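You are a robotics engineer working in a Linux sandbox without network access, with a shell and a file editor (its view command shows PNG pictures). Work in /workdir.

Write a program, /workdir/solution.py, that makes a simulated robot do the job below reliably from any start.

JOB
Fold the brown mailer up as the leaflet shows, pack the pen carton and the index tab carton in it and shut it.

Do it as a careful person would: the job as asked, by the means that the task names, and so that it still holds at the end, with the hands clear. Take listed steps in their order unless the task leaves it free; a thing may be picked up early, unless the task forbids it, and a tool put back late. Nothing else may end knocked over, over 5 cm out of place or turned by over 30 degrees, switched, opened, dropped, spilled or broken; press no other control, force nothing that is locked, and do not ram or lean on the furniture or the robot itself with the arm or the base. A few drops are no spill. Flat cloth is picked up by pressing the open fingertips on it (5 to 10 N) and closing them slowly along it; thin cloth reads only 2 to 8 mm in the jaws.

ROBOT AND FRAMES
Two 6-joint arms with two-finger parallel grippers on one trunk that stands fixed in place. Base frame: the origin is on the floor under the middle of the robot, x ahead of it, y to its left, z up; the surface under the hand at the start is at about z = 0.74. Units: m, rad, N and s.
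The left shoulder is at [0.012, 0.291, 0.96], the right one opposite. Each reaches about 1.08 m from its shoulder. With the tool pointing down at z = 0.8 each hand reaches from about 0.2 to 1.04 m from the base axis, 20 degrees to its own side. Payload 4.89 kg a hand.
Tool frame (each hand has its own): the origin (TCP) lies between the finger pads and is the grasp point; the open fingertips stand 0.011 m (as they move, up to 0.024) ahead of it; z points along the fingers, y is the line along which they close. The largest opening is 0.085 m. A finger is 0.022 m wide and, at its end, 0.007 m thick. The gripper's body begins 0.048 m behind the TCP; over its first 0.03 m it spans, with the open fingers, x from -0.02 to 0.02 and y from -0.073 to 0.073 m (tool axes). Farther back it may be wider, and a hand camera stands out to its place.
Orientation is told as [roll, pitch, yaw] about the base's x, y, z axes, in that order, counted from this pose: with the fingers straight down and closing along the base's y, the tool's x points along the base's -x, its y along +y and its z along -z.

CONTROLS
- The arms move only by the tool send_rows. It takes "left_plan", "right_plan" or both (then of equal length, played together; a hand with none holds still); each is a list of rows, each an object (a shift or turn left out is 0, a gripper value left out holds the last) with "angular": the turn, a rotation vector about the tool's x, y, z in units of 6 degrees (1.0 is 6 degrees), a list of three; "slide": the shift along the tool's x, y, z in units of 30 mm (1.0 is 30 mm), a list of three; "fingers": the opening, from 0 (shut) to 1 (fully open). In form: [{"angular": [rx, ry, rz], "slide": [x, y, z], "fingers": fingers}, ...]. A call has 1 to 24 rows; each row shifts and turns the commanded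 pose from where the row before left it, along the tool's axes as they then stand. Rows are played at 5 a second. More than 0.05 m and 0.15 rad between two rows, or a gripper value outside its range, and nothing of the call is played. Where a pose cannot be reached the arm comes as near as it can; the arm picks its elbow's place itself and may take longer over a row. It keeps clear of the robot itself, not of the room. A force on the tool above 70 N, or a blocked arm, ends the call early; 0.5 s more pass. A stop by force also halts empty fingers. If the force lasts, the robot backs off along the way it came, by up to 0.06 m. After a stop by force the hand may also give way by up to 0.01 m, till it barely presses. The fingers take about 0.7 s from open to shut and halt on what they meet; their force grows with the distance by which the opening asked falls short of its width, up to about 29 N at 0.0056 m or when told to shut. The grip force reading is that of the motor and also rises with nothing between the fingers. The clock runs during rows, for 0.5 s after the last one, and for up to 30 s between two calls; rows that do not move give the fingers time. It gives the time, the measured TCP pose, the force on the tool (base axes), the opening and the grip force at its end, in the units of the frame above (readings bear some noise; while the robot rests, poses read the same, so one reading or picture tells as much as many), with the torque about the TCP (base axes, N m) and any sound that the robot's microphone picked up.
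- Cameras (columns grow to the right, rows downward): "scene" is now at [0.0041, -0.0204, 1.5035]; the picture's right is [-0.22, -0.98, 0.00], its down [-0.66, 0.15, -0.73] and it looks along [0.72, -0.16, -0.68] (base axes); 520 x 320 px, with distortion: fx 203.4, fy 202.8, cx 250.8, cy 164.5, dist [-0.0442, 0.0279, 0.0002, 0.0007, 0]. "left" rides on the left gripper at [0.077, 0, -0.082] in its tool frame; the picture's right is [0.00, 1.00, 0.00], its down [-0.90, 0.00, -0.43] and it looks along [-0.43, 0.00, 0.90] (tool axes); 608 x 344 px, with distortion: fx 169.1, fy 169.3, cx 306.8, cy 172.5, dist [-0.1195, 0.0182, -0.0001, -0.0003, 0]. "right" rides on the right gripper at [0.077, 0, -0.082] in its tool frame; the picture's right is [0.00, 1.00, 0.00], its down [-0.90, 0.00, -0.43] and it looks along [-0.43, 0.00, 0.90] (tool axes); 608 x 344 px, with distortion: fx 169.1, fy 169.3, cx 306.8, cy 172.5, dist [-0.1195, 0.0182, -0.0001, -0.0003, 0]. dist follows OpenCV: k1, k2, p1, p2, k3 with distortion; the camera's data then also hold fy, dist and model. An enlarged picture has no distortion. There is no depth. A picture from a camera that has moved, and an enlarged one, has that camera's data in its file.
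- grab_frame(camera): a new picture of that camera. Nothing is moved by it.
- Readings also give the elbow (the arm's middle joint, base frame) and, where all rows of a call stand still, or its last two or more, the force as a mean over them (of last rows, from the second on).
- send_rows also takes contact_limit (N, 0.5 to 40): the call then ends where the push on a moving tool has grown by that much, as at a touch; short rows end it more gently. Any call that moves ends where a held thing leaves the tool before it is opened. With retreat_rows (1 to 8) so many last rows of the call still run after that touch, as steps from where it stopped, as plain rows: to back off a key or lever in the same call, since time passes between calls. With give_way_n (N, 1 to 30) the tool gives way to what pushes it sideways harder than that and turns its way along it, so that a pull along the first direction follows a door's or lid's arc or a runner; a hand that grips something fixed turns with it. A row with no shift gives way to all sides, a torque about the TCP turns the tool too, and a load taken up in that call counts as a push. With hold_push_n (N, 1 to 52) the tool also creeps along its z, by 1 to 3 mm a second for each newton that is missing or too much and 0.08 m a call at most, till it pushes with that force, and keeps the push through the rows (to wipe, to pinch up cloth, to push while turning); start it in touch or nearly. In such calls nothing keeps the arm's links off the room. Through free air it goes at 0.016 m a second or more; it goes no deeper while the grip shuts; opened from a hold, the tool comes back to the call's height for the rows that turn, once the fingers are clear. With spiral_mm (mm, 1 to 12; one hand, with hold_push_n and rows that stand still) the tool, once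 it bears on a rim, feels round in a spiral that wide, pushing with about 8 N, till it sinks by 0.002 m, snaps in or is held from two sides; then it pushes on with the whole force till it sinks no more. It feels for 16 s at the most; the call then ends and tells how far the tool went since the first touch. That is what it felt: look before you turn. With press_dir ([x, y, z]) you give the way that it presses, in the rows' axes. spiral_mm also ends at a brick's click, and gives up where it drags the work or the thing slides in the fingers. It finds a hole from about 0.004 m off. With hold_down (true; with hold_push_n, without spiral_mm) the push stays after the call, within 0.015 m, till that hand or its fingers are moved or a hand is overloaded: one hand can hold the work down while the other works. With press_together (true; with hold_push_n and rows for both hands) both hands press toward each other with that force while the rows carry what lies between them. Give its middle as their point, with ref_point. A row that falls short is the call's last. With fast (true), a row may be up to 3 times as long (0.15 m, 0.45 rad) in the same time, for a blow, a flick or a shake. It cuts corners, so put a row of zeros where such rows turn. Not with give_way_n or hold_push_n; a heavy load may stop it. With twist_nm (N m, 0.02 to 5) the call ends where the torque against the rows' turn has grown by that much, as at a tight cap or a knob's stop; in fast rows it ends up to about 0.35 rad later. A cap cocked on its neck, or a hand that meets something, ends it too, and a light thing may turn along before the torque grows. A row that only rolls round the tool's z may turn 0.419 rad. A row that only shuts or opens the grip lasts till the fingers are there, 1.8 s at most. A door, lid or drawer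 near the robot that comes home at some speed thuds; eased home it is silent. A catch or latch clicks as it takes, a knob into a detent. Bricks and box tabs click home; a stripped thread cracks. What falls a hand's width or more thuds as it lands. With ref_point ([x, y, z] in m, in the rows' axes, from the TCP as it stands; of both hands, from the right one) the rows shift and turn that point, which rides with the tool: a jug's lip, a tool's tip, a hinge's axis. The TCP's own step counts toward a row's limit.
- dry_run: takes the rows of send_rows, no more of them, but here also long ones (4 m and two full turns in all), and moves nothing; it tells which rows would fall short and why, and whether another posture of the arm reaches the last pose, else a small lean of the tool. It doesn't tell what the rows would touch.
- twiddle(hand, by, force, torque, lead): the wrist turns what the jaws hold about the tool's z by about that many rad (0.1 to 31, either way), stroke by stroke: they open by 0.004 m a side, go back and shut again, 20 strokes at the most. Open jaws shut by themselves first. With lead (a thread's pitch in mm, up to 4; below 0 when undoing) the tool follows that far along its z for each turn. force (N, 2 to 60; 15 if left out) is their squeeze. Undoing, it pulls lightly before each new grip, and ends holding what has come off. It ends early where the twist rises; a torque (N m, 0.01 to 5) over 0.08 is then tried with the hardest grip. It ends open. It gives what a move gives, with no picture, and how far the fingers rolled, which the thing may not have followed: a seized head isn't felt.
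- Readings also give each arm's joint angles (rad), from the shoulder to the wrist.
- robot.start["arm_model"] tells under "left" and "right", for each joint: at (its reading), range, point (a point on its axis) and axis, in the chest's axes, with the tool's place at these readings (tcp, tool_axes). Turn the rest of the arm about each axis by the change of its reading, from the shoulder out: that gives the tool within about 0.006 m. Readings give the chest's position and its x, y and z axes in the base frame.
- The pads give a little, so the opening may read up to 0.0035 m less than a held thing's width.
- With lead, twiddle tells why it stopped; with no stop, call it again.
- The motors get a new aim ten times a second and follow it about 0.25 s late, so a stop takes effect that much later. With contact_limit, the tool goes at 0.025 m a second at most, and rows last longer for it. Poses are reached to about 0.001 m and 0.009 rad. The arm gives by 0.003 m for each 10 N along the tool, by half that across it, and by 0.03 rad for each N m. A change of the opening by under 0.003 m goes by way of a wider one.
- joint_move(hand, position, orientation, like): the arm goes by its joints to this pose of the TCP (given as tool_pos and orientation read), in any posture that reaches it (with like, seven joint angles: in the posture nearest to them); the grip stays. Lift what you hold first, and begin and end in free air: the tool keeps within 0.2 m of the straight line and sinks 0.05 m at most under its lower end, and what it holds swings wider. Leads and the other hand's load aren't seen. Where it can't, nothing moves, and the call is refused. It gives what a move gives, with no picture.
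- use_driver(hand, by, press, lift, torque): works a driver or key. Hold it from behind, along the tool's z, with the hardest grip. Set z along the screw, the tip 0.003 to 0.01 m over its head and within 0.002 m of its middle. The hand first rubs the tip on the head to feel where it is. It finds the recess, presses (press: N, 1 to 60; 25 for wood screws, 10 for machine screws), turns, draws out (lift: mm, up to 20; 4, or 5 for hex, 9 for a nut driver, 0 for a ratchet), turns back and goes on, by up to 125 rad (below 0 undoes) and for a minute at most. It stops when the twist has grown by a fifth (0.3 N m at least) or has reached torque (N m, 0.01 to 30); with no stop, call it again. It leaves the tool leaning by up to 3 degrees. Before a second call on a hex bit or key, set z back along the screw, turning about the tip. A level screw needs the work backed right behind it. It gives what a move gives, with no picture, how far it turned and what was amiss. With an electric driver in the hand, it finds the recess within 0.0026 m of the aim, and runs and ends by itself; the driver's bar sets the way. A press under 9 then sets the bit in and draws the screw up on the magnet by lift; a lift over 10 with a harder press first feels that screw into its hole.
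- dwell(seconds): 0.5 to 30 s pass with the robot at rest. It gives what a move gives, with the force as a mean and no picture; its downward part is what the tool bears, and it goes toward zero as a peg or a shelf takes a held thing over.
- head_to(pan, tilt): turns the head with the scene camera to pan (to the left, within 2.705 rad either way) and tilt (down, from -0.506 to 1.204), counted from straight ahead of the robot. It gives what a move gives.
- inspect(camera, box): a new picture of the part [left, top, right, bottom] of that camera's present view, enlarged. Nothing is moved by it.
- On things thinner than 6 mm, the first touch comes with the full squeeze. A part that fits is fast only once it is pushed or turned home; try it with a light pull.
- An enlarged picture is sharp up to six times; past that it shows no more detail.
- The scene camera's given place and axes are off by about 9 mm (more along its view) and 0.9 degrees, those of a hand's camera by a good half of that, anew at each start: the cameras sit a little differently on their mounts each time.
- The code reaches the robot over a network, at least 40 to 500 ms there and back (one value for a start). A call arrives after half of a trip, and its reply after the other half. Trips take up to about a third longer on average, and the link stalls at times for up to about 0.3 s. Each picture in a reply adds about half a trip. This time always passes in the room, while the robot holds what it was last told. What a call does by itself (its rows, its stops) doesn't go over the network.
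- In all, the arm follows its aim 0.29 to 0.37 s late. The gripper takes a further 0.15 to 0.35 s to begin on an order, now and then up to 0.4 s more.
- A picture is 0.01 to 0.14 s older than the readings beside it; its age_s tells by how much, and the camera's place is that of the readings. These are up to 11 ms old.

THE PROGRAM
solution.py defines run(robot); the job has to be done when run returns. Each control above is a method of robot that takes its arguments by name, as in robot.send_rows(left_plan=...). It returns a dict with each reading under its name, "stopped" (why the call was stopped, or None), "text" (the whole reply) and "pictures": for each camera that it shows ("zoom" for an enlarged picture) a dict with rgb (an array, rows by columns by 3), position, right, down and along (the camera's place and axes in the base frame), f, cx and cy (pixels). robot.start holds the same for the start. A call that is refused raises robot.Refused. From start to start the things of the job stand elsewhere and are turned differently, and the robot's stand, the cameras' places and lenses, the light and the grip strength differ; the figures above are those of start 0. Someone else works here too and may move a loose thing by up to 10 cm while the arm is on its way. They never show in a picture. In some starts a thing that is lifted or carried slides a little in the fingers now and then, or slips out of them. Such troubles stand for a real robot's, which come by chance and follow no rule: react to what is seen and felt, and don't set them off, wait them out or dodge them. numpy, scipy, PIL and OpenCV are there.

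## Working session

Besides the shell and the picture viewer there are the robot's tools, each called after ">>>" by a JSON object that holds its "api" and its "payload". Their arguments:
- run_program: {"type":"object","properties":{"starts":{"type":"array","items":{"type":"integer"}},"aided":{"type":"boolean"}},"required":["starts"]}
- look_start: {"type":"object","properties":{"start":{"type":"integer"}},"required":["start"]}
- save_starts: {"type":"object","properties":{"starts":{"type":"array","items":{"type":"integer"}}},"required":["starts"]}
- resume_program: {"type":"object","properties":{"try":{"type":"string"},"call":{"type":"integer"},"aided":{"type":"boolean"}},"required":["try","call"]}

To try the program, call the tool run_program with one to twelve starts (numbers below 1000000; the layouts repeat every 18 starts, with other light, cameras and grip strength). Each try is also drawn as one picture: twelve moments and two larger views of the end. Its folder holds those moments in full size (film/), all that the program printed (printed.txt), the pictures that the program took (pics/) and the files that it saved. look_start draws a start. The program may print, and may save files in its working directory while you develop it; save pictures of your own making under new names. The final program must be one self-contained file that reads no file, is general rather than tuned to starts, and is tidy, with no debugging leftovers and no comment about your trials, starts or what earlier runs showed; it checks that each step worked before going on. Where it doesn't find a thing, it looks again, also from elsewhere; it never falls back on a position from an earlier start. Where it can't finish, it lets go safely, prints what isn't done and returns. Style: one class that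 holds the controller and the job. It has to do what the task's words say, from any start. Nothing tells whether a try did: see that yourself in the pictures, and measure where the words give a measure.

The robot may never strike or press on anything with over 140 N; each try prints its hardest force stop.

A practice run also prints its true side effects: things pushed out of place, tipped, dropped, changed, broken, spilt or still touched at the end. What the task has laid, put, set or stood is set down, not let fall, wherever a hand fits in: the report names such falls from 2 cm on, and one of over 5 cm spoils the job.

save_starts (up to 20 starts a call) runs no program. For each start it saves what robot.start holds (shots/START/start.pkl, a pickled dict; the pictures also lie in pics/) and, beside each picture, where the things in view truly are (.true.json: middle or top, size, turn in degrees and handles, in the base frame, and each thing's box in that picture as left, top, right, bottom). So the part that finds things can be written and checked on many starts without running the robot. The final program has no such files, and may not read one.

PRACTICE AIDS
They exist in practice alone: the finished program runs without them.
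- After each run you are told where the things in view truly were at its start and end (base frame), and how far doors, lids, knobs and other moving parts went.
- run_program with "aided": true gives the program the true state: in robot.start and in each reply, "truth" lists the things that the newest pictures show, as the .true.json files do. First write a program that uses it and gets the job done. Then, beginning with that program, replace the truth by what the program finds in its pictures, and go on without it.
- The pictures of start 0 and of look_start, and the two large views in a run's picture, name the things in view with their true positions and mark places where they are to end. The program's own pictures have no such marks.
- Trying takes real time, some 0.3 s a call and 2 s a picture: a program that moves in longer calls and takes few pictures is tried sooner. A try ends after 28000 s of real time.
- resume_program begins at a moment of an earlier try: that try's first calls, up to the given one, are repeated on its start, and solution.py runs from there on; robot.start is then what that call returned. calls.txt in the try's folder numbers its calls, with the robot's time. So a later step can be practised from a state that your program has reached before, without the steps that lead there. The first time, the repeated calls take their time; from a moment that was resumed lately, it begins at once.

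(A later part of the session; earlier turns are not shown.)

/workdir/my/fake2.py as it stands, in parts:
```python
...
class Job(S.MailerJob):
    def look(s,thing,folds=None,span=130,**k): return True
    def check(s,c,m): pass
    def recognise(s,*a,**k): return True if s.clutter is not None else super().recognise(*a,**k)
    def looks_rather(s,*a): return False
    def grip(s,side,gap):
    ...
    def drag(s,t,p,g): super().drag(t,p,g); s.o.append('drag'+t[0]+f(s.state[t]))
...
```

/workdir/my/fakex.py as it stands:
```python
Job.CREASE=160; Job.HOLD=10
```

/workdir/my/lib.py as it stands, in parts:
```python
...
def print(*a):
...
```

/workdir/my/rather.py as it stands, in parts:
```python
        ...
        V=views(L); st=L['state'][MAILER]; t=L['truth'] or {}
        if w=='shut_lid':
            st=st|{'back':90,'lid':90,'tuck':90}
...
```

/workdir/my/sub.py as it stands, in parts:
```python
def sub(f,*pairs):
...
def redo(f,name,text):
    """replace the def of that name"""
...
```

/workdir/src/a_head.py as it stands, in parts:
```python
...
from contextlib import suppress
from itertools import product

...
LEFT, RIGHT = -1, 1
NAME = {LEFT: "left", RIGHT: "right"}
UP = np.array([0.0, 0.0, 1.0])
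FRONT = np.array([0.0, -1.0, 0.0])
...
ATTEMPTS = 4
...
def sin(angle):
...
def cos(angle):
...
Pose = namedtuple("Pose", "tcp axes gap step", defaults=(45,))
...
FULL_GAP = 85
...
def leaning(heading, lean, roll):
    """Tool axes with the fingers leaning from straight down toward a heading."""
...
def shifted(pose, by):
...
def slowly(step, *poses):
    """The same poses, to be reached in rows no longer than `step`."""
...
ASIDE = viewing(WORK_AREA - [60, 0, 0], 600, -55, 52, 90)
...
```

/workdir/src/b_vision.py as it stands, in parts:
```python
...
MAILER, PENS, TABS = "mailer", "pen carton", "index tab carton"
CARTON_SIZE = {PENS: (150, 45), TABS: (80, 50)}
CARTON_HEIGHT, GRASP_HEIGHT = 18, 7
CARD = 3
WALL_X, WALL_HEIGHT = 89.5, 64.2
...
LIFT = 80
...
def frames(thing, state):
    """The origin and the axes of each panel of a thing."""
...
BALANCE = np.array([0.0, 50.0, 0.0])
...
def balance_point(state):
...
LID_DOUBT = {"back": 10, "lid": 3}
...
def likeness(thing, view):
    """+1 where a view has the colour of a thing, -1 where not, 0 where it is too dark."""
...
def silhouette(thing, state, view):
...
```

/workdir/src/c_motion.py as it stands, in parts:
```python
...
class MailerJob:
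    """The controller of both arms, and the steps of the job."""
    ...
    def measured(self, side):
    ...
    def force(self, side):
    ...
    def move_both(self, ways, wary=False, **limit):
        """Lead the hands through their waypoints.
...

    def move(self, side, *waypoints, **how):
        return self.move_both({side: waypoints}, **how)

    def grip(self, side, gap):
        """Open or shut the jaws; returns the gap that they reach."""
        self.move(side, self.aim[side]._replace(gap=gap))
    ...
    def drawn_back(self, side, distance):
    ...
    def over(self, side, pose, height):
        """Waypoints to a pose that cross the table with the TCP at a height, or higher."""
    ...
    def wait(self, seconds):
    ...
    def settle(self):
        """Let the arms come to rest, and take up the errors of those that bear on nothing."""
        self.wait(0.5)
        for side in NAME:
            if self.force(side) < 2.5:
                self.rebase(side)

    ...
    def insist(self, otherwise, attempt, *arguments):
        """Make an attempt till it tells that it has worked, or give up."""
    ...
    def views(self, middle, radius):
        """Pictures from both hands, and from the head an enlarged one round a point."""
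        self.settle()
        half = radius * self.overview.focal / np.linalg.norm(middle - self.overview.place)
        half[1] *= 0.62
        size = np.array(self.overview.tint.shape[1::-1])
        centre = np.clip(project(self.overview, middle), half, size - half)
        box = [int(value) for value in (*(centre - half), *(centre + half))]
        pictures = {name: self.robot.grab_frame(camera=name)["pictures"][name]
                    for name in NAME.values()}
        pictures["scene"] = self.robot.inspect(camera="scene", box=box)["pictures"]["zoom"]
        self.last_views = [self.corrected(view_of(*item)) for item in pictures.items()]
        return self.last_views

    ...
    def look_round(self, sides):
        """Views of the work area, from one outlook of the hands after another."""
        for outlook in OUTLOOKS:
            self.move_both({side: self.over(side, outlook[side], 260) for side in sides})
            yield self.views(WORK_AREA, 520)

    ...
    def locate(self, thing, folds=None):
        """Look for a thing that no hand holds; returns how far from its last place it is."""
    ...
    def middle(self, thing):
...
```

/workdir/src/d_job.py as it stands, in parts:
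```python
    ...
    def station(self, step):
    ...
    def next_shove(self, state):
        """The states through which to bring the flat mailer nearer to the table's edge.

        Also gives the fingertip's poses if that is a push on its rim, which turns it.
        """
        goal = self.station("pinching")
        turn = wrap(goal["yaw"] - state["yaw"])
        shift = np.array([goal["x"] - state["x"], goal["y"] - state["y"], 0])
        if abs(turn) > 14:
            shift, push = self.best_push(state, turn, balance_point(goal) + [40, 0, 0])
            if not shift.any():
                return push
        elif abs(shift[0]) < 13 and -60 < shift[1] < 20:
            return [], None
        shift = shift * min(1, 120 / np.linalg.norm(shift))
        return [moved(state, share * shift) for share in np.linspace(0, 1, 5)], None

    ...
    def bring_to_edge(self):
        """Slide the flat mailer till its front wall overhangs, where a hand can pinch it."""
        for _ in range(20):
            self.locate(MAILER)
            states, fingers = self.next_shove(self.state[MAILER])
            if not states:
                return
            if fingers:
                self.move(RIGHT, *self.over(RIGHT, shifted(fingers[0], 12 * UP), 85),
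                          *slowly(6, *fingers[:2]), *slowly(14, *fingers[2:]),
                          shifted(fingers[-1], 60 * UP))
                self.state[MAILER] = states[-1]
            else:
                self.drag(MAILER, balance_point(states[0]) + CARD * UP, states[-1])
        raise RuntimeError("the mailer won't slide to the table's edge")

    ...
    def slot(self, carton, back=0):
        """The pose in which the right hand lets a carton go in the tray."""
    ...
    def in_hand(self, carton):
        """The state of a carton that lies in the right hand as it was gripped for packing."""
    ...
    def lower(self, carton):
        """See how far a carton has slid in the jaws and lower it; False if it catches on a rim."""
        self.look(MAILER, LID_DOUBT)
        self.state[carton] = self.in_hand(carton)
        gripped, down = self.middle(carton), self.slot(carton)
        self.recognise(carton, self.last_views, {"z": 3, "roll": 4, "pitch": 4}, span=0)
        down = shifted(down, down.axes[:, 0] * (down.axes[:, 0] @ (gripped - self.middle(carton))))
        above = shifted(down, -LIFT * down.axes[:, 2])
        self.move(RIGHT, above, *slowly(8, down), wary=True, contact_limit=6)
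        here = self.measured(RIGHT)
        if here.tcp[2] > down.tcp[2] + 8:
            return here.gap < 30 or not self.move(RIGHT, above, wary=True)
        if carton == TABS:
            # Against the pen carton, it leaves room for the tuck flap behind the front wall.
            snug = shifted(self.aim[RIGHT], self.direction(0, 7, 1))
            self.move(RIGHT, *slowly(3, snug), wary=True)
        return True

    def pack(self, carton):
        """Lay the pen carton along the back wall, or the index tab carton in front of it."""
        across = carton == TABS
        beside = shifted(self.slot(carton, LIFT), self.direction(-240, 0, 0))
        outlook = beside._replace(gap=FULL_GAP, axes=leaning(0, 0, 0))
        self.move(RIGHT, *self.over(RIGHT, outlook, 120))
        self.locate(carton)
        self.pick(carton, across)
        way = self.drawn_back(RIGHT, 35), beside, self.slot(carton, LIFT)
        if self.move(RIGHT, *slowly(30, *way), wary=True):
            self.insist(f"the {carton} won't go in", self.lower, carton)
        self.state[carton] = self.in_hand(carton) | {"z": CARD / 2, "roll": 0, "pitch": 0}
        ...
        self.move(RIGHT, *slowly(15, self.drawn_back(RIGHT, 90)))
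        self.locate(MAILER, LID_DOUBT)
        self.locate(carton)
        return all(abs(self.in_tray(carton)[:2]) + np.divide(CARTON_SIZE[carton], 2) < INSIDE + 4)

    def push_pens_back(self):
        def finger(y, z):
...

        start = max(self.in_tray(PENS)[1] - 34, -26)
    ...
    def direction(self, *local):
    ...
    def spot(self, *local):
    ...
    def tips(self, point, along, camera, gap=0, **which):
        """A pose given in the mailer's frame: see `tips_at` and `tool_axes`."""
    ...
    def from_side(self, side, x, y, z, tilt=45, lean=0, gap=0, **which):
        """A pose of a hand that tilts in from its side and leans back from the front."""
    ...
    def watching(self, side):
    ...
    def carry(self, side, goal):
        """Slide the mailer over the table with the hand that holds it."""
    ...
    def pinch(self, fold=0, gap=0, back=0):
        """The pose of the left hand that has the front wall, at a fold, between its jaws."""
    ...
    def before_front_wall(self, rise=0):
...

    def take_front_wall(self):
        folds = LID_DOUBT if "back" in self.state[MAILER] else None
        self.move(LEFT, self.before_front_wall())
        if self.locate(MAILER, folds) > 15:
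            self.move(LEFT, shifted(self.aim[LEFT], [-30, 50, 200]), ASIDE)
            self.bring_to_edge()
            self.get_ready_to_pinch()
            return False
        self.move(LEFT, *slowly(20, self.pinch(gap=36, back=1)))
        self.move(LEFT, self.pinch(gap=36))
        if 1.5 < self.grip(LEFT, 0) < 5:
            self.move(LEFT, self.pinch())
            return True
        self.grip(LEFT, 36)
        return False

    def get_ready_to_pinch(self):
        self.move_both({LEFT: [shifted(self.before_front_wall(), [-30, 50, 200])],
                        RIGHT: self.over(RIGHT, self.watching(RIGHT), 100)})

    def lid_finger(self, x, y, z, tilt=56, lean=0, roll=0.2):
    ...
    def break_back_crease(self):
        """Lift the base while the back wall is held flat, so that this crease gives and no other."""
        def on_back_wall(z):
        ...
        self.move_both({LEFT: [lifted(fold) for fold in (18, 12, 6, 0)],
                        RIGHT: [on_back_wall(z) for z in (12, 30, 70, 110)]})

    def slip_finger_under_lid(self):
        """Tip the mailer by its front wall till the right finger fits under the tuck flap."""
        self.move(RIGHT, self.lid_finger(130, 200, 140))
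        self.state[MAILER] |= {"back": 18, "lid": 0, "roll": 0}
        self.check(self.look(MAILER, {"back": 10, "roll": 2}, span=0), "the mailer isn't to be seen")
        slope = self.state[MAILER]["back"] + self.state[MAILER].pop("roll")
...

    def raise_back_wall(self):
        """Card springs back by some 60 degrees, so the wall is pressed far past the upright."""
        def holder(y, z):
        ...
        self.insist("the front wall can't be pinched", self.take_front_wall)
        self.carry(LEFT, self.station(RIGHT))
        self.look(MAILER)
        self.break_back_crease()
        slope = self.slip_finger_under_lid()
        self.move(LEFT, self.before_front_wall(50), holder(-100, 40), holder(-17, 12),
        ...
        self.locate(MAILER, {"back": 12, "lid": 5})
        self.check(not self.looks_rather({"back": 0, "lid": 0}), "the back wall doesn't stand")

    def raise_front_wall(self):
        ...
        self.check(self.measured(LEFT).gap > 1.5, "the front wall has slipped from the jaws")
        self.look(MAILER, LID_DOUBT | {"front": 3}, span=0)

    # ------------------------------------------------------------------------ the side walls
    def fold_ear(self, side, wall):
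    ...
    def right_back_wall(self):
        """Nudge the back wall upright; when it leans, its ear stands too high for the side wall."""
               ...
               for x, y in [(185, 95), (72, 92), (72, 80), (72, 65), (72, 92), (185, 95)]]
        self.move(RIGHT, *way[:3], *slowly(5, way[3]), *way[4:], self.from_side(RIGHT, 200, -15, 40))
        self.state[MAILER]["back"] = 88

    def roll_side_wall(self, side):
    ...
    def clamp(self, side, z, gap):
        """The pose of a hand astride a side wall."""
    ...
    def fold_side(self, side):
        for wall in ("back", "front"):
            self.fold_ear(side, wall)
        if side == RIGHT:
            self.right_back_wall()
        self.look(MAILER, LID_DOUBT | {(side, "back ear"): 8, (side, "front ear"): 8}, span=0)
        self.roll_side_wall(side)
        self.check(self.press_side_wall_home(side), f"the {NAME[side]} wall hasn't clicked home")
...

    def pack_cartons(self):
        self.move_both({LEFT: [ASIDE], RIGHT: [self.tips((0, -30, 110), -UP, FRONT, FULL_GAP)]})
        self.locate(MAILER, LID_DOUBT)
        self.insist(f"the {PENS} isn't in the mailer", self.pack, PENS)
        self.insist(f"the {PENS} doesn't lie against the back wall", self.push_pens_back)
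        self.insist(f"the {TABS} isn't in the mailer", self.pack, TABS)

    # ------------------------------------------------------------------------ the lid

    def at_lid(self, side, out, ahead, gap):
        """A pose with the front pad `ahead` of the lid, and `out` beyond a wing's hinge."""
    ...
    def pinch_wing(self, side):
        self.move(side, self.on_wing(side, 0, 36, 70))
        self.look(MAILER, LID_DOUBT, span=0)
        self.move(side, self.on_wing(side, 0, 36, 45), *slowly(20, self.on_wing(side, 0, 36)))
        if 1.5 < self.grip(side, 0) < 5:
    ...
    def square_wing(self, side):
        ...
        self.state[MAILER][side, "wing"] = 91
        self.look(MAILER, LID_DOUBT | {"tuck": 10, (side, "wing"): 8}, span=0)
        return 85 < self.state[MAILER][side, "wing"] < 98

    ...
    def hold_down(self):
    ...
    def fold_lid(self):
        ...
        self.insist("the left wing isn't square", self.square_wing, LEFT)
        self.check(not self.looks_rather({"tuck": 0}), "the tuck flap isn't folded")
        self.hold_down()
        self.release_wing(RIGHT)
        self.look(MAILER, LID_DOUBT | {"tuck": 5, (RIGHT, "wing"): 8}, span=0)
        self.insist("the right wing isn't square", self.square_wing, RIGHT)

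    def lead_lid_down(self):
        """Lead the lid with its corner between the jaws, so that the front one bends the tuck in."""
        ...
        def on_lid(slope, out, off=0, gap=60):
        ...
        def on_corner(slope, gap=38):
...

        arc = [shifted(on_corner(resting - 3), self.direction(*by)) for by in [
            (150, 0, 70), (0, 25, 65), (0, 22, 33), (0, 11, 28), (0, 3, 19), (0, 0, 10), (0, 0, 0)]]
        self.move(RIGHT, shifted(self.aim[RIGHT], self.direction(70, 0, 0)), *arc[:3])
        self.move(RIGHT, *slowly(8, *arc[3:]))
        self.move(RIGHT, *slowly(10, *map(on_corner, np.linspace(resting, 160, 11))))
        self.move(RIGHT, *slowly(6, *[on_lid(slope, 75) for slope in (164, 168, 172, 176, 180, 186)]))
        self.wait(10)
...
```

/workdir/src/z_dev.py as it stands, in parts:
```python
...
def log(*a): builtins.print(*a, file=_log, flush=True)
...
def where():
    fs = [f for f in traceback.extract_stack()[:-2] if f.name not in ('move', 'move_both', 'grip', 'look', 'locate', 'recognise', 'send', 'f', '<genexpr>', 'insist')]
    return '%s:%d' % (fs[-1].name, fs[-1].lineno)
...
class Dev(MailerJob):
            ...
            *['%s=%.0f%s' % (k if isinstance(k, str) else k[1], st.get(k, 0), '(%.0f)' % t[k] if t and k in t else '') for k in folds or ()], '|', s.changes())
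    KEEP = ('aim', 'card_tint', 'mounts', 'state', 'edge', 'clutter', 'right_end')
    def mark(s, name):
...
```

```bash
cd /workdir; cat > my/x_err.py <<'E'

def run(robot):
    s = MailerJob(robot)
    s.state[MAILER] = {'x': 715, 'y': -448, 'yaw': -90}
    def err():
        m = s.measured(RIGHT); a = s.aim[RIGHT]
        return '%s r%s' % (np.round(m.tcp - a.tcp, 1), np.round(Rotation.from_matrix(m.axes @ a.axes.T).as_rotvec(degrees=True), 2))
    up = lambda p: shifted(p, 60 * UP)
    P = [(Pose(np.array([730, -120, 850.]), leaning(0, 0, 56), 63), {}), (up(s.slot(PENS, 80)), {}), (up(s.slot(PENS, 0))._replace(step=8), dict(contact_limit=6)), (up(s.slot(PENS, 80)), {}),
         (Pose(np.array([820, -120, 850.]), leaning(0, 0, 79), 63), {}), (up(s.watching(RIGHT)), {}), (up(s.from_side(RIGHT, 72, 65, 32, 55)), {}), (up(s.from_side(RIGHT, 200, -15, 40)), {}), (up(s.clamp(RIGHT, 22, 9)), {})]
    for p, k in P:
        s.move(RIGHT, p, **k); print('move ', err())
        for i in range(3):
            s.wait(0.5 if i < 2 else 3); print('   dw', err())
E
python my/build.py extra=my/x_err.py
```

```text
(no output)
```

>>> {"api": "run_program", "payload": {"starts": [18], "aided": true}}

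```text
start 18: the program ran to its end; ended at 75 s after 36 calls; force stops 0; side effects: none; picture: runs/045_start18/film.png
truly, at the start (base frame, m): brown mailer middle [0.826, -0.365, 0.741], turned 74.0 degrees; pen carton middle [0.766, 0.045, 0.749], turned -124.0 degrees; brown mailer inside top [0.823, -0.364, 0.743], turned 74.0 degrees; index tab carton middle [0.954, -0.038, 0.749], turned -12.0 degrees; figure six block middle [0.73, 0.182, 0.765], turned -93.0 degrees; brown mailer left lid wing middle [0.636, -0.418, 0.741], turned to 0.0 degrees (shut 90.0, open 0.0); figure two block middle [0.72, 0.272, 0.765], turned -84.0 degrees; figure three block middle [0.84, 0.157, 0.765], turned -85.0 degrees; brown mailer tuck flap middle [0.59, -0.296, 0.741], turned to -0.0 degrees (shut 90.0, open 0.0); brown mailer left back ear middle [0.715, -0.451, 0.741], turned to 0.0 degrees (shut 90.0, open 0.0); brown mailer lid middle [0.666, -0.318, 0.741], turned to -0.0 degrees (shut 90.0, open 0.0); brown mailer back wall middle [0.745, -0.341, 0.741], turned to -0.0 degrees (shut 90.0, open 0.0); brown mailer left wall top middle [0.782, -0.517, 0.741], turned to 0.0 degrees (shut 90.0, open 0.0); brown mailer left inner wall middle [0.772, -0.549, 0.741], turned to 0.0 degrees (shut 90.0, open 0.0); brown mailer left outer wall middle [0.791, -0.484, 0.741], turned to -0.0 degrees (shut 90.0, open 0.0); brown mailer right lid wing middle [0.695, -0.218, 0.741], turned to 0.0 degrees (shut 90.0, open 0.0)
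truly, at the end (base frame, m): brown mailer middle [0.826, -0.365, 0.741], turned 74.0 degrees; pen carton middle [0.766, 0.045, 0.749], turned -124.0 degrees; brown mailer inside top [0.823, -0.364, 0.743], turned 74.0 degrees; index tab carton middle [0.954, -0.038, 0.749], turned -12.0 degrees; brown mailer left inner wall middle [0.772, -0.549, 0.741], turned to 0.0 degrees (shut 90.0, open 0.0); brown mailer left wall top middle [0.782, -0.517, 0.741], turned to 0.0 degrees (shut 90.0, open 0.0); brown mailer left outer wall middle [0.791, -0.484, 0.741], turned to -0.0 degrees (shut 90.0, open 0.0); brown mailer left back ear middle [0.715, -0.451, 0.741], turned to 0.0 degrees (shut 90.0, open 0.0); brown mailer left lid wing middle [0.636, -0.418, 0.741], turned to 0.0 degrees (shut 90.0, open 0.0); brown mailer left front ear middle [0.874, -0.498, 0.741], turned to -0.0 degrees (shut 90.0, open 0.0); brown mailer back wall middle [0.745, -0.341, 0.741], turned to -0.0 degrees (shut 90.0, open 0.0); brown mailer lid middle [0.666, -0.318, 0.741], turned to -0.0 degrees (shut 90.0, open 0.0); brown mailer front wall middle [0.907, -0.389, 0.741], turned to 0.0 degrees (shut 90.0, open 0.0); brown mailer tuck flap middle [0.59, -0.296, 0.741], turned to -0.0 degrees (shut 90.0, open 0.0); figure six block middle [0.73, 0.182, 0.765], turned -93.0 degrees; brown mailer right back ear middle [0.779, -0.233, 0.741], turned to 0.0 degrees (shut 90.0, open 0.0)
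truly, parts that move: brown mailer left lid wing turns from 90 (shut) to 0 (open) degrees: 0 at the start, 0 to 0 on the way, 0 at the end; brown mailer tuck flap turns from 90 (shut) to 0 (open) degrees: -0 at the start, -0 to -0 on the way, -0 at the end; brown mailer left back ear turns from 90 (shut) to 0 (open) degrees: 0 at the start, 0 to 0 on the way, 0 at the end; brown mailer lid turns from 90 (shut) to 0 (open) degrees: -0 at the start, -0 to -0 on the way, -0 at the end; brown mailer back wall turns from 90 (shut) to 0 (open) degrees: -0 at the start, -0 to -0 on the way, -0 at the end; brown mailer left wall top turns from 90 (shut) to 0 (open) degrees: 0 at the start, 0 to 0 on the way, 0 at the end; brown mailer left inner wall turns from 90 (shut) to 0 (open) degrees: 0 at the start, 0 to 0 on the way, 0 at the end; brown mailer left outer wall turns from 90 (shut) to 0 (open) degrees: -0 at the start, -0 to -0 on the way, -0 at the end
move  [ 2.6 -2.3  3.1] r[ 0.    0.21 -0.02]
   dw [ 2.4 -2.5  3.9] r[-0.09  0.06 -0.02]
   dw [ 2.4 -2.5  3.9] r[-0.09  0.06 -0.02]
   dw [ 2.4 -2.5  3.9] r[-0.09  0.06 -0.02]
move  [ 0.3 -0.8  1.7] r[-0.11  0.13 -0.1 ]
   dw [ 0.4 -0.4  1.8] r[ 0.    0.02 -0.1 ]
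   dw [ 0.4 -0.4  1.8] r[ 0.    0.13 -0.1 ]
   dw [ 0.4 -0.4  1.8] r[ 0.    0.13 -0.1 ]
move  [ 0.  -0.8 -0.2] r[ 0.06  0.08 -0.1 ]
   dw [ 0.  -0.9  0.1] r[ 0.    0.08 -0.1 ]
   dw [ 0.  -0.9 -0. ] r[ 0.    0.08 -0.1 ]
   dw [ 0.  -0.9 -0. ] r[ 0.    0.08 -0.1 ]
move  [-1.3 -1.5 -1.8] r[ 0.06  0.02 -0.1 ]
   dw [-1.1 -1.4 -1.6] r[ 0.    0.08 -0.1 ]
   dw [-1.1 -1.4 -1.6] r[ 0.    0.08 -0.1 ]
   dw [-1.1 -1.4 -1.6] r[ 0.    0.08 -0.1 ]
move  [ 1.4 -0.7 -0.8] r[-0.03  0.12  0.18]
   dw [ 1.4 -0.5 -0.8] r[0.02 0.11 0.18]
   dw [ 1.4 -0.5 -0.7] r[0.02 0.11 0.18]
   dw [ 1.4 -0.5 -0.7] r[0.02 0.11 0.18]
move  [4.1 3.1 1. ] r[-0.19 -0.11  0.06]
   dw [4.1 3.2 1.1] r[-0.19 -0.11  0.06]
   dw [4.1 3.2 1. ] r[-0.19 -0.11  0.06]
   dw [4.1 3.2 1. ] r[-0.19 -0.11  0.06]
move  [-1.3  0.3 -1.5] r[ 0.   -0.11 -0.11]
   dw [-1.3  0.3 -1.6] r[ 0.   -0.11 -0.11]
   dw [-1.3  0.3 -1.6] r[ 0.   -0.11 -0.11]
   dw [-1.3  0.3 -1.6] r[ 0.   -0.11 -0.11]
move  [ 0.5  0.7 -0.4] r[-0.08 -0.11  0.17]
   dw [ 0.5  0.7 -0.4] r[-0.08 -0.11  0.17]
   dw [ 0.5  0.7 -0.4] r[-0.08 -0.11  0.11]
   dw [ 0.5  0.7 -0.4] r[-0.08 -0.11  0.11]
move  [-0.3  1.2  0.7] r[-0.09  0.01 -0.19]
   dw [0.1 2.1 0.3] r[ 0.    0.01 -0.11]
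   dw [0.1 2.1 0.3] r[ 0.    0.01 -0.11]
   dw [0.1 2.1 0.3] r[ 0.    0.01 -0.11]
```

```bash
cd /workdir; grep -h -o "the commanded pose now lies.*" runs/04*/log.txt | head -2; cat > my/x_err.py <<'E'

def run(robot):
    s = MailerJob(robot)
    s.state[MAILER] = {'x': 715, 'y': -448, 'yaw': -90}
    def err():
        m = s.measured(RIGHT); a = s.aim[RIGHT]
        return '%s' % (np.round(m.tcp - a.tcp, 1))
    up = lambda p: shifted(p, 60 * UP)
    P = [(Pose(np.array([730, -120, 850.]), leaning(0, 0, 56), 63), {}), (up(s.slot(PENS, 80)), {}), (up(s.slot(PENS, 0))._replace(step=8), dict(contact_limit=6)), (up(s.slot(PENS, 80)), {}),
         (Pose(np.array([820, -120, 850.]), leaning(0, 0, 79), 63), {}), (up(s.watching(RIGHT)), {}), (up(s.from_side(RIGHT, 72, 65, 32, 55)), {}), (up(s.from_side(RIGHT, 200, -15, 40)), {}), (up(s.clamp(RIGHT, 22, 9)), {})]
    for p, k in P:
        s.move(RIGHT, p, **k); o = [err()]
        for i in range(3):
            s.move(RIGHT, *[s.aim[RIGHT]] * 3); o.append(err())
        print(*o)
    for i in range(3):
        top = Pose(np.array([820, -350 + 20 * i, 800.]), leaning(0, 0, 0), 0)
        s.move(RIGHT, top); s.move(RIGHT, *slowly(5, shifted(top, -50 * UP)), wary=True, contact_limit=6); print(s.reply['stopped'], s.force(RIGHT))
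        s.move(RIGHT, *slowly(10, top), top, top, top); print(err())
E
python my/build.py extra=my/x_err.py
```

```text
the commanded pose now lies on the row's line, as far along as the tool got stopped in row 8 (right hand): the force on the tool changed by as muc
the commanded pose now lies on the row's line, as far along as the tool got stopped in row 10 (right hand): the force on the tool changed by as mu
```

>>> {"api": "run_program", "payload": {"starts": [18], "aided": true}}

```text
start 18: the program ran to its end; ended at 77 s after 45 calls; force stops 0; side effects: none; picture: runs/046_start18/film.png
truly, at the start (base frame, m): brown mailer middle [0.826, -0.365, 0.741], turned 74.0 degrees; pen carton middle [0.766, 0.045, 0.749], turned -124.0 degrees; brown mailer inside top [0.823, -0.364, 0.743], turned 74.0 degrees; index tab carton middle [0.954, -0.038, 0.749], turned -12.0 degrees; figure six block middle [0.73, 0.182, 0.765], turned -93.0 degrees; brown mailer left lid wing middle [0.636, -0.418, 0.741], turned to 0.0 degrees (shut 90.0, open 0.0); figure two block middle [0.72, 0.272, 0.765], turned -84.0 degrees; figure three block middle [0.84, 0.157, 0.765], turned -85.0 degrees; brown mailer tuck flap middle [0.59, -0.296, 0.741], turned to -0.0 degrees (shut 90.0, open 0.0); brown mailer left back ear middle [0.715, -0.451, 0.741], turned to 0.0 degrees (shut 90.0, open 0.0); brown mailer lid middle [0.666, -0.318, 0.741], turned to -0.0 degrees (shut 90.0, open 0.0); brown mailer back wall middle [0.745, -0.341, 0.741], turned to -0.0 degrees (shut 90.0, open 0.0); brown mailer left wall top middle [0.782, -0.517, 0.741], turned to 0.0 degrees (shut 90.0, open 0.0); brown mailer left inner wall middle [0.772, -0.549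, 0.741], turned to 0.0 degrees (shut 90.0, open 0.0); brown mailer left outer wall middle [0.791, -0.484, 0.741], turned to -0.0 degrees (shut 90.0, open 0.0); brown mailer right lid wing middle [0.695, -0.218, 0.741], turned to 0.0 degrees (shut 90.0, open 0.0)
truly, at the end (base frame, m): brown mailer middle [0.827, -0.365, 0.741], turned 74.0 degrees; pen carton middle [0.766, 0.045, 0.749], turned -124.0 degrees; brown mailer inside top [0.823, -0.364, 0.743], turned 74.0 degrees; index tab carton middle [0.954, -0.038, 0.749], turned -12.0 degrees; brown mailer right outer wall middle [0.862, -0.246, 0.742], turned to 0.0 degrees (shut 90.0, open 0.0); brown mailer back wall middle [0.745, -0.341, 0.742], turned to 0.0 degrees (shut 90.0, open 0.0); brown mailer right back ear middle [0.779, -0.233, 0.742], turned to 0.0 degrees (shut 90.0, open 0.0); brown mailer right wall top middle [0.871, -0.214, 0.742], turned to -0.0 degrees (shut 90.0, open 0.0); brown mailer front wall middle [0.907, -0.389, 0.742], turned to 0.0 degrees (shut 90.0, open 0.0); brown mailer right front ear middle [0.939, -0.28, 0.742], turned to 0.0 degrees (shut 90.0, open 0.0); brown mailer right inner wall middle [0.881, -0.182, 0.742], turned to -0.0 degrees (shut 90.0, open 0.0); brown mailer lid middle [0.666, -0.318, 0.742], turned to -0.0 degrees (shut 90.0, open 0.0); brown mailer right lid wing middle [0.695, -0.218, 0.742], turned to 0.0 degrees (shut 90.0, open 0.0); brown mailer left back ear middle [0.715, -0.451, 0.742], turned to 0.0 degrees (shut 90.0, open 0.0); brown mailer left outer wall middle [0.792, -0.484, 0.742], turned to 0.0 degrees (shut 90.0, open 0.0); brown mailer left front ear middle [0.874, -0.498, 0.742], turned to -0.0 degrees (shut 90.0, open 0.0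)
truly, parts that move: brown mailer left lid wing turns from 90 (shut) to 0 (open) degrees: 0 at the start, 0 to 0 on the way, 0 at the end; brown mailer tuck flap turns from 90 (shut) to 0 (open) degrees: -0 at the start, -0 to -0 on the way, -0 at the end; brown mailer left back ear turns from 90 (shut) to 0 (open) degrees: 0 at the start, 0 to 0 on the way, 0 at the end; brown mailer lid turns from 90 (shut) to 0 (open) degrees: -0 at the start, -0 to -0 on the way, -0 at the end; brown mailer back wall turns from 90 (shut) to 0 (open) degrees: -0 at the start, -0 to -0 on the way, 0 at the end; brown mailer left wall top turns from 90 (shut) to 0 (open) degrees: 0 at the start, 0 to 0 on the way, -0 at the end; brown mailer left inner wall turns from 90 (shut) to 0 (open) degrees: 0 at the start, 0 to 0 on the way, 0 at the end; brown mailer left outer wall turns from 90 (shut) to 0 (open) degrees: -0 at the start, -0 to -0 on the way, 0 at the end
[ 2.6 -2.3  3.1] [ 2.4 -2.5  3.9] [ 2.4 -2.5  3.9] [ 2.4 -2.5  3.9]
[ 2.1 -1.   0.3] [ 2.2 -0.8  0.3] [ 2.2 -0.8  0.3] [ 2.2 -0.8  0.3]
[ 0.1  0.9 -1.5] [ 0.1  0.8 -1.2] [ 0.1  0.8 -1.2] [ 0.1  0.8 -1.2]
[ 0.2  0.  -3.1] [ 0.3  0.  -2.9] [ 0.3  0.  -2.9] [ 0.3  0.  -2.9]
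[-0.8  1.3  1.1] [-1.6  1.6  1.3] [-1.6  1.6  1.3] [-1.6  1.6  1.3]
[-0.7 -1.2 -1.3] [-0.6 -1.3 -1.9] [-0.6 -1.3 -1.9] [-0.6 -1.3 -1.9]
[-1.4 -0.2  0.2] [-0.4  0.4  0. ] [-0.4  0.5  0. ] [-0.4  0.5  0. ]
[ 0.3  0.1 -0.2] [ 0.4  0.1 -0.2] [ 0.5  0.1 -0.2] [ 0.4  0.1 -0.2]
[ 1.6  1.5 -0.5] [ 1.7  1.5 -0.9] [ 1.7  1.6 -0.9] [ 1.7  1.6 -0.9]
stopped in row 10 (right hand): the force on the tool changed by as much as was asked; the commanded pose now lies on the row's line, as far along as the tool got 1.445683229480096
[ 0.7 -1.  -0.4]
stopped in row 10 (right hand): the force on the tool changed by as much as was asked; the commanded pose now lies on the row's line, as far along as the tool got 0.33166247903553997
[ 0.1 -0.8  0.9]
stopped in row 10 (right hand): the force on the tool changed by as much as was asked; the commanded pose now lies on the row's line, as far along as the tool got 1.6031219541881396
[-0.3  0.8 -1.3]
```

```bash
cd /workdir; ls -d src_* ; for r in 010 020 030 034 037 040; do f=$(ls runs/${r}_*/solution.py | head -1); echo $f; grep -n -i -B2 -A1 "rebase(\|drift" $f | grep -v '^--' | cut -c1-130 | head -24; done 2>/dev/null | tail -75; for d in runs/04[23]*; do echo $d $(grep -E " e-?[0-9]+,[-0-9,]+ F[012] " $d/log.txt | wc -l) $(grep -c '^\[' $d/log.txt); done
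```

```text
src_bak40
src_bak42
src_bak43
runs/010_start17/solution.py
runs/020_start5/solution.py
runs/030_start5/solution.py
runs/034_start5/solution.py
runs/037_start11/solution.py
520-        return np.linalg.norm(self.reply[NAME[side] + "_force"])
521-
522:    def rebase(self, side):
523-        """Count further steps from where the hand really is."""
571-                for side in NAME:
572-                    rows.setdefault(side, [self.aim[side]] * count)
573:                    self.rebase(side)
574-                if wary:
581-                short = np.linalg.norm(self.measured(side).tcp - self.aim[side].tcp)
582-                if short > 8 + 0.8 * self.force(side):
583:                    self.rebase(side)
584-                    raise Setback(f"the {NAME[side]} arm fell {short:.0f} mm short")
runs/040_start11/solution.py
521-        return np.linalg.norm(self.reply[NAME[side] + "_force"])
522-
523:    def rebase(self, side):
524-        """Count further steps from where the hand really is."""
575-                for side in NAME:
576-                    rows.setdefault(side, [self.aim[side]] * count)
577:                    self.rebase(side)
578-                if wary:
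585-                short = np.linalg.norm(self.measured(side).tcp - self.aim[side].tcp)
586-                if short > 8 + 0.8 * self.force(side):
587:                    self.rebase(side)
588-                    raise Setback(f"the {NAME[side]} arm fell {short:.0f} mm short")
614-        for side in NAME:
615-            if self.force(side) < 2.5:
616:                self.rebase(side)
617-
runs/042_start11 0 153
runs/042_start15 16 152
runs/042_start4 15 163
runs/042_start8 17 41
runs/043_start18 57 179
runs/043_start21 37 167
runs/043_start24 17 156
runs/043_start8 49 167
```

```bash
cd /workdir; cat my/sub.py; PYTHONPATH=my python - <<'E'
from sub import *
sub('a','from itertools import product','from itertools import groupby, product')
sub('c','''                if short > 8 + 0.8 * self.force(side):
''','''                if self.force(side) < 2.5 or short > 8 + 0.8 * self.force(side):
''')
redo('c','move','''    def move(self, side, *waypoints, **how):
        """Each change of pace begins a new call, which takes up the arm's error so far."""
        return all(self.move_both({side: list(stretch)}, **how)
                   for _, stretch in groupby(waypoints, lambda pose: pose.step))
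''')
redo('c','settle','')
sub('c','        self.settle()\n','        self.wait(0.5)\n')
sub('c','''            self.move_both({side: self.over(side, outlook[side], 260) for side in sides})
''','''            poses = {side: outlook[side]._replace(gap=self.aim[side].gap) for side in sides}
            self.move_both({side: self.over(side, pose, 260) for side, pose in poses.items()})
''')
redo('c','looks_rather','''    def track(self, folds=None):
        """Refine the state of the mailer while a hand holds it in its place."""
        return self.look(MAILER, LID_DOUBT | (folds or {}), span=0)

    def choose_fold(self, name, folds):
        """Give a panel that one of some folds with which the mailer suits the last views best."""
        def agreement(fold):
            state = self.state[MAILER] | {name: fold}
            return sum(np.sum(likeness(MAILER, view) * silhouette(MAILER, state, view))
                       for view in self.last_views)

        self.state[MAILER][name] = max(folds, key=agreement)
        return self.state[MAILER][name]
''')
sub('b','''CARTON_HEIGHT, GRASP_HEIGHT = 18, 7
''','''CARTON_SEAT = {PENS: (0, 29.9), TABS: (0, -17.6)}
CARTON_SLACK = {PENS: (3.5, 3), TABS: (18, 3)}
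CARTON_HEIGHT, GRASP_HEIGHT = 18, 7
''')
sub('d','        if abs(turn) > 14:\n','        if abs(turn) > 14 and "back" not in state:\n')
sub('d','''                self.drag(MAILER, balance_point(states[0]) + CARD * UP, states[-1])
''','''                balance = BALANCE * cos(states[0].get("back", 0))
                self.drag(MAILER, self.spot(*balance + CARD * UP), states[-1])
''')
sub('d','''        self.look(MAILER, LID_DOUBT)
        self.state[carton] = self.in_hand(carton)''','''        self.locate(MAILER, LID_DOUBT)
        self.state[carton] = self.in_hand(carton)''',
'''        above = shifted(down, -LIFT * down.axes[:, 2])
        self.move(RIGHT, above, *slowly(8, down), wary=True, contact_limit=6)
''','''        above, near = (shifted(down, -back * down.axes[:, 2]) for back in (LIFT, 25))
        self.move(RIGHT, above, near, *slowly(8, down), wary=True, contact_limit=6)
''')
redo('d','push_pens_back','''    def misfit(self, carton):
        """How far a carton lies beside its seat or before it, as a share of its slack."""
        x, y = (CARTON_SEAT[carton] - self.in_tray(carton)) / CARTON_SLACK[carton]
        return max(abs(x), y)

    def seat(self, carton):
        """Draw a carton to the middle and the back of the tray, clear of the lid's flaps."""
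        def finger(place, z):
            point = place[0], place[1] - 14 * (carton == PENS), CARD + CARTON_HEIGHT + z
            return self.tips(point, (0, sin(10), -cos(10)), FRONT, edge=1)

        start, end = self.in_tray(carton), np.add(CARTON_SEAT[carton], [0, 3])
        self.move(RIGHT, finger(start, 70), *slowly(20, finger(start, 8)),
                  *slowly(4, finger(start, -2), finger(end, -2), finger(end, 8)), self.over_tray())
        x, y, _ = self.spot(*CARTON_SEAT[carton], 0)
        self.state[carton] |= {"x": x, "y": y}
        self.look_into_tray(carton)
''')
redo('d','in_tray','''    def over_tray(self):
        return self.tips((0, -30, 105), -UP, FRONT)

    def look_into_tray(self, carton):
        self.locate(MAILER, LID_DOUBT)
        if not self.recognise(carton, self.last_views):
            self.locate(carton)

    def in_tray(self, carton):
        """The X and Y of a carton's middle."""
        origin, axes = frames(MAILER, self.state[MAILER])["base"]
        return (self.middle(carton) - origin) @ axes[:, :2]
''')
sub('d','''        self.locate(MAILER, LID_DOUBT)
        self.locate(carton)
        return all(abs(self.in_tray(carton)[:2]) +''','''        self.look_into_tray(carton)
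        return all(abs(self.in_tray(carton)) +''')
redo('d','pack_cartons','''    def pack_cartons(self):
        self.move_both({LEFT: [ASIDE], RIGHT: [self.over_tray()._replace(gap=FULL_GAP)]})
        self.locate(MAILER, LID_DOUBT)
        for carton in (PENS, TABS):
            self.insist(f"the {carton} isn't in the mailer", self.pack, carton)
            for _ in range(ATTEMPTS):
                if self.misfit(carton) > 1:
                    self.seat(carton)
            self.check(self.misfit(carton) < 2, f"the {carton} is in the way of the lid's flaps")
''')
redo('d','take_front_wall','''    def take_front_wall(self):
        """Pinch the flat front wall in the left hand and draw the mailer to its station."""
        folds = LID_DOUBT if "back" in self.state[MAILER] else None
        self.move(LEFT, self.before_front_wall())
        if self.locate(MAILER, folds) > 15:
            self.move(LEFT, shifted(self.aim[LEFT], [-30, 50, 200]), ASIDE)
            self.bring_to_edge()
            self.get_ready_to_pinch()
            return False
        self.move(LEFT, *slowly(20, self.pinch(gap=36, back=1)), self.pinch(gap=36))
        if 1.5 < self.grip(LEFT, 0) < 5:
            self.move(LEFT, self.pinch())
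            self.carry(LEFT, self.station(RIGHT))
            self.locate(MAILER, folds)
            if np.linalg.norm(self.pinch().tcp - self.aim[LEFT].tcp) < 9:
                return True
        self.grip(LEFT, 36)
        self.move(LEFT, self.drawn_back(LEFT, 75))
        return False
''')
sub('d','''        self.state[MAILER] |= {"back": 18, "lid": 0, "roll": 0}
''','''        self.state[MAILER]["roll"] = 0
''','''                        RIGHT: [on_back_wall(z) for z in (12, 30, 70, 110)]})
''','''                        RIGHT: [on_back_wall(z) for z in (12, 30, 70, 110)]})
        self.state[MAILER] |= {"back": 18, "lid": 0}
''','''    def raise_back_wall(self):
''','''    def crease_back_wall(self):
''','''        self.carry(LEFT, self.station(RIGHT))
        self.look(MAILER)
        self.break_back_crease()
''','''        if self.state[MAILER].get("back", 0) < 15:
            self.break_back_crease()
''','''        self.check(not self.looks_rather({"back": 0, "lid": 0}), "the back wall doesn't stand")
''','''        return self.choose_fold("back", [self.state[MAILER]["back"], *range(0, 61, 10)]) > 75

    def raise_back_wall(self):
        self.insist("the back wall doesn't stand", self.crease_back_wall)
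''','''        self.look(MAILER, LID_DOUBT | {"front": 3}, span=0)
''','''        self.track({"front": 3})
''','''        self.move(RIGHT, *way[:3], *slowly(5, way[3]), *way[4:], self.from_side(RIGHT, 200, -15, 40))
        self.state[MAILER]["back"] = 88
''','''        self.move(RIGHT, *way[:3])
        self.move_both({RIGHT: slowly(5, way[3]) + way[4:]})
        self.state[MAILER]["back"] = 88

    def fold_ears(self, side):
        """Fold in those ears of a side that still stand out."""
        for wall in ("back", "front"):
            if not self.state[MAILER].get((side, wall + " ear")):
                self.fold_ear(side, wall)
        if side == RIGHT:
            self.right_back_wall()
        self.move(side, self.from_side(side, 190, 77, 45, 52))
        self.track()
        return all([self.choose_fold((side, ear), (88, 0)) for ear in ("back ear", "front ear")])
''','''        for wall in ("back", "front"):
            self.fold_ear(side, wall)
        if side == RIGHT:
            self.right_back_wall()
        self.look(MAILER, LID_DOUBT | {(side, "back ear"): 8, (side, "front ear"): 8}, span=0)
''','''        self.insist(f"the {NAME[side]} ears don't stay in", self.fold_ears, side)
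''','''        self.look(MAILER, LID_DOUBT, span=0)
''','''        self.track()
''','''        self.look(MAILER, LID_DOUBT | {"tuck": 10, (side, "wing"): 8}, span=0)
''','''        self.track({"tuck": 10, (side, "wing"): 8})
''','''not self.looks_rather({"tuck": 0})''','''self.choose_fold("tuck", (self.state[MAILER]["tuck"], 0)) > 25''',
'''        self.look(MAILER, LID_DOUBT | {"tuck": 5, (RIGHT, "wing"): 8}, span=0)
''','''        self.track({"tuck": 5, (RIGHT, "wing"): 8})
''','''        arc = [shifted(on_corner(resting - 3), self.direction(*by)) for by in [
            (150, 0, 70), (0, 25, 65), (0, 22, 33), (0, 11, 28), (0, 3, 19), (0, 0, 10), (0, 0, 0)]]
        self.move(RIGHT, shifted(self.aim[RIGHT], self.direction(70, 0, 0)), *arc[:3])
        self.move(RIGHT, *slowly(8, *arc[3:]))
        self.move(RIGHT, *slowly(10, *map(on_corner, np.linspace(resting, 160, 11))))
''','''        if resting < 150:
            arc = [(150, 0, 70), (0, 25, 65), (0, 22, 33), (0, 11, 28), (0, 3, 19), (0, 0, 10), (0, 0, 0)]
            arc = [shifted(on_corner(resting - 3), self.direction(*by)) for by in arc]
            self.move(RIGHT, shifted(self.aim[RIGHT], self.direction(70, 0, 0)), *arc[:3],
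                      *slowly(8, *arc[3:]),
                      *slowly(10, *map(on_corner, np.linspace(resting, 160, 11))))
        else:
            self.move(RIGHT, on_lid(164, 75, 60))
''')
redo('d','shut_lid','''    def press_lid_shut(self):
        self.lead_lid_down()
        self.move(LEFT, self.drawn_back(LEFT, 60), self.watching(LEFT))
        self.state[MAILER] |= {"back": 90, "lid": 90, "tuck": 90}
        self.wait(5)
        self.locate(MAILER)
        if self.choose_fold("lid", range(90, -1, -10)) == 90:
            return True
        self.hold_down()
        return False

    def shut_lid(self):
        self.insist("the lid doesn't stay down", self.press_lid_shut)
''')
sub('z',"    KEEP = (",'''    def choose_fold(s, name, folds):
        folds = list(folds); st = dict(s.state[MAILER]); r = super().choose_fold(name, folds); o = []
        for f in folds[1:]:
            d = [(likeness(MAILER, v), silhouette(MAILER, st | {name: f}, v) - silhouette(MAILER, st | {name: folds[0]}, v)) for v in s.last_views]
            o.append((sum((a * b).sum() for a, b in d), sum(abs(b).sum() for a, b in d)))
        a, b = max(o, key=lambda p: p[0] / max(p[1], 1))
        log('  FOLD', name, '%.0f' % r, 'rival %+.2f/%d' % (a / max(b, 1), b)); return r
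    KEEP = (''',"'insist')","'insist', 'track', 'look_into_tray')")
E
python my/build.py; python my/fake2.py 0 4 8 11 2>&1 | tail -40
```

```text
def sub(f,*pairs):
    import glob
    f=glob.glob(f'/workdir/src/{f}_*.py')[0]; s=open(f).read()
    for a,b in zip(pairs[::2],pairs[1::2]):
        assert s.count(a)==1,(s.count(a),a); s=s.replace(a,b)
    open(f,'w').write(s)
def redo(f,name,text):
    """replace the def of that name"""
    import glob,re
    f=glob.glob(f'/workdir/src/{f}_*.py')[0]; s=open(f).read()
    m=re.search(r'^( *)def %s\('%name,s,re.M); ind=len(m.group(1))
    e=re.compile(r'\n+(?=^ {0,%d}\S)|\n*\Z'%ind,re.M).search(s,m.end())
    s=s[:m.start()]+text.strip('\n')+s[e.start():] if text.strip() else s[:m.start()]+s[e.end():]
    open(f,'w').write(s)
start 0
   bring_to_edge:842 right slack 0.019 row 2/2
   drag:860 right slack 0.019 row 1/8
   break_back_crease:1103 right table -4.5
   crease_back_wall:1136 left table -7.0
   crease_back_wall:1136 left table -7.0
   crease_back_wall:1136 left table -7.0
   crease_back_wall:1136 left table -7.0
   fold_ear:1179 right table -7.0
  edge 639.5 -595 t 893 dragm(161,-351,74) push(184,-395,44) dragm(149,-373,44) push(146,-423,14) dragm(124,-334,14) push(53,-399,-46) dragm(108,-373,-46) push(27,-354,-97) dragm(23,-314,-97) dragi(212,-76,-12)
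start 4
   break_back_crease:1103 right table -4.5
   crease_back_wall:1136 left table -7.0
   crease_back_wall:1136 left table -7.0
   crease_back_wall:1136 left table -7.0
   crease_back_wall:1136 left table -7.0
   fold_ear:1179 right table -7.0
  edge 690.5 -700 t 849 parkp(134,-59,44)(120,-35,-16) push(73,-389,-97) dragm(27,-319,-97) dragi(160,-80,78)
start 8
   bring_to_edge:842 right slack 0.020 row 10/12
   break_back_crease:1103 right table -4.5
   crease_back_wall:1136 left table -7.0
   crease_back_wall:1136 left table -7.0
   crease_back_wall:1136 left table -7.0
   crease_back_wall:1136 left table -7.0
   fold_ear:1179 right table -7.0
  edge 590.0 -645 t 857 parkp(131,-125,-80)(140,-70,-20) push(54,-421,-120) dragm(65,-366,-120) push(69,-354,-97) dragm(27,-359,-97)
start 11
   break_back_crease:1103 right table -4.5
   crease_back_wall:1136 left table -7.0
   crease_back_wall:1136 left table -7.0
   crease_back_wall:1136 left table -7.0
   crease_back_wall:1136 left table -7.0
   fold_ear:1179 right table -7.0
  edge 588.5 -695 t 838 push(122,-398,-97) dragm(32,-392,-97) dragi(279,-128,21)
```

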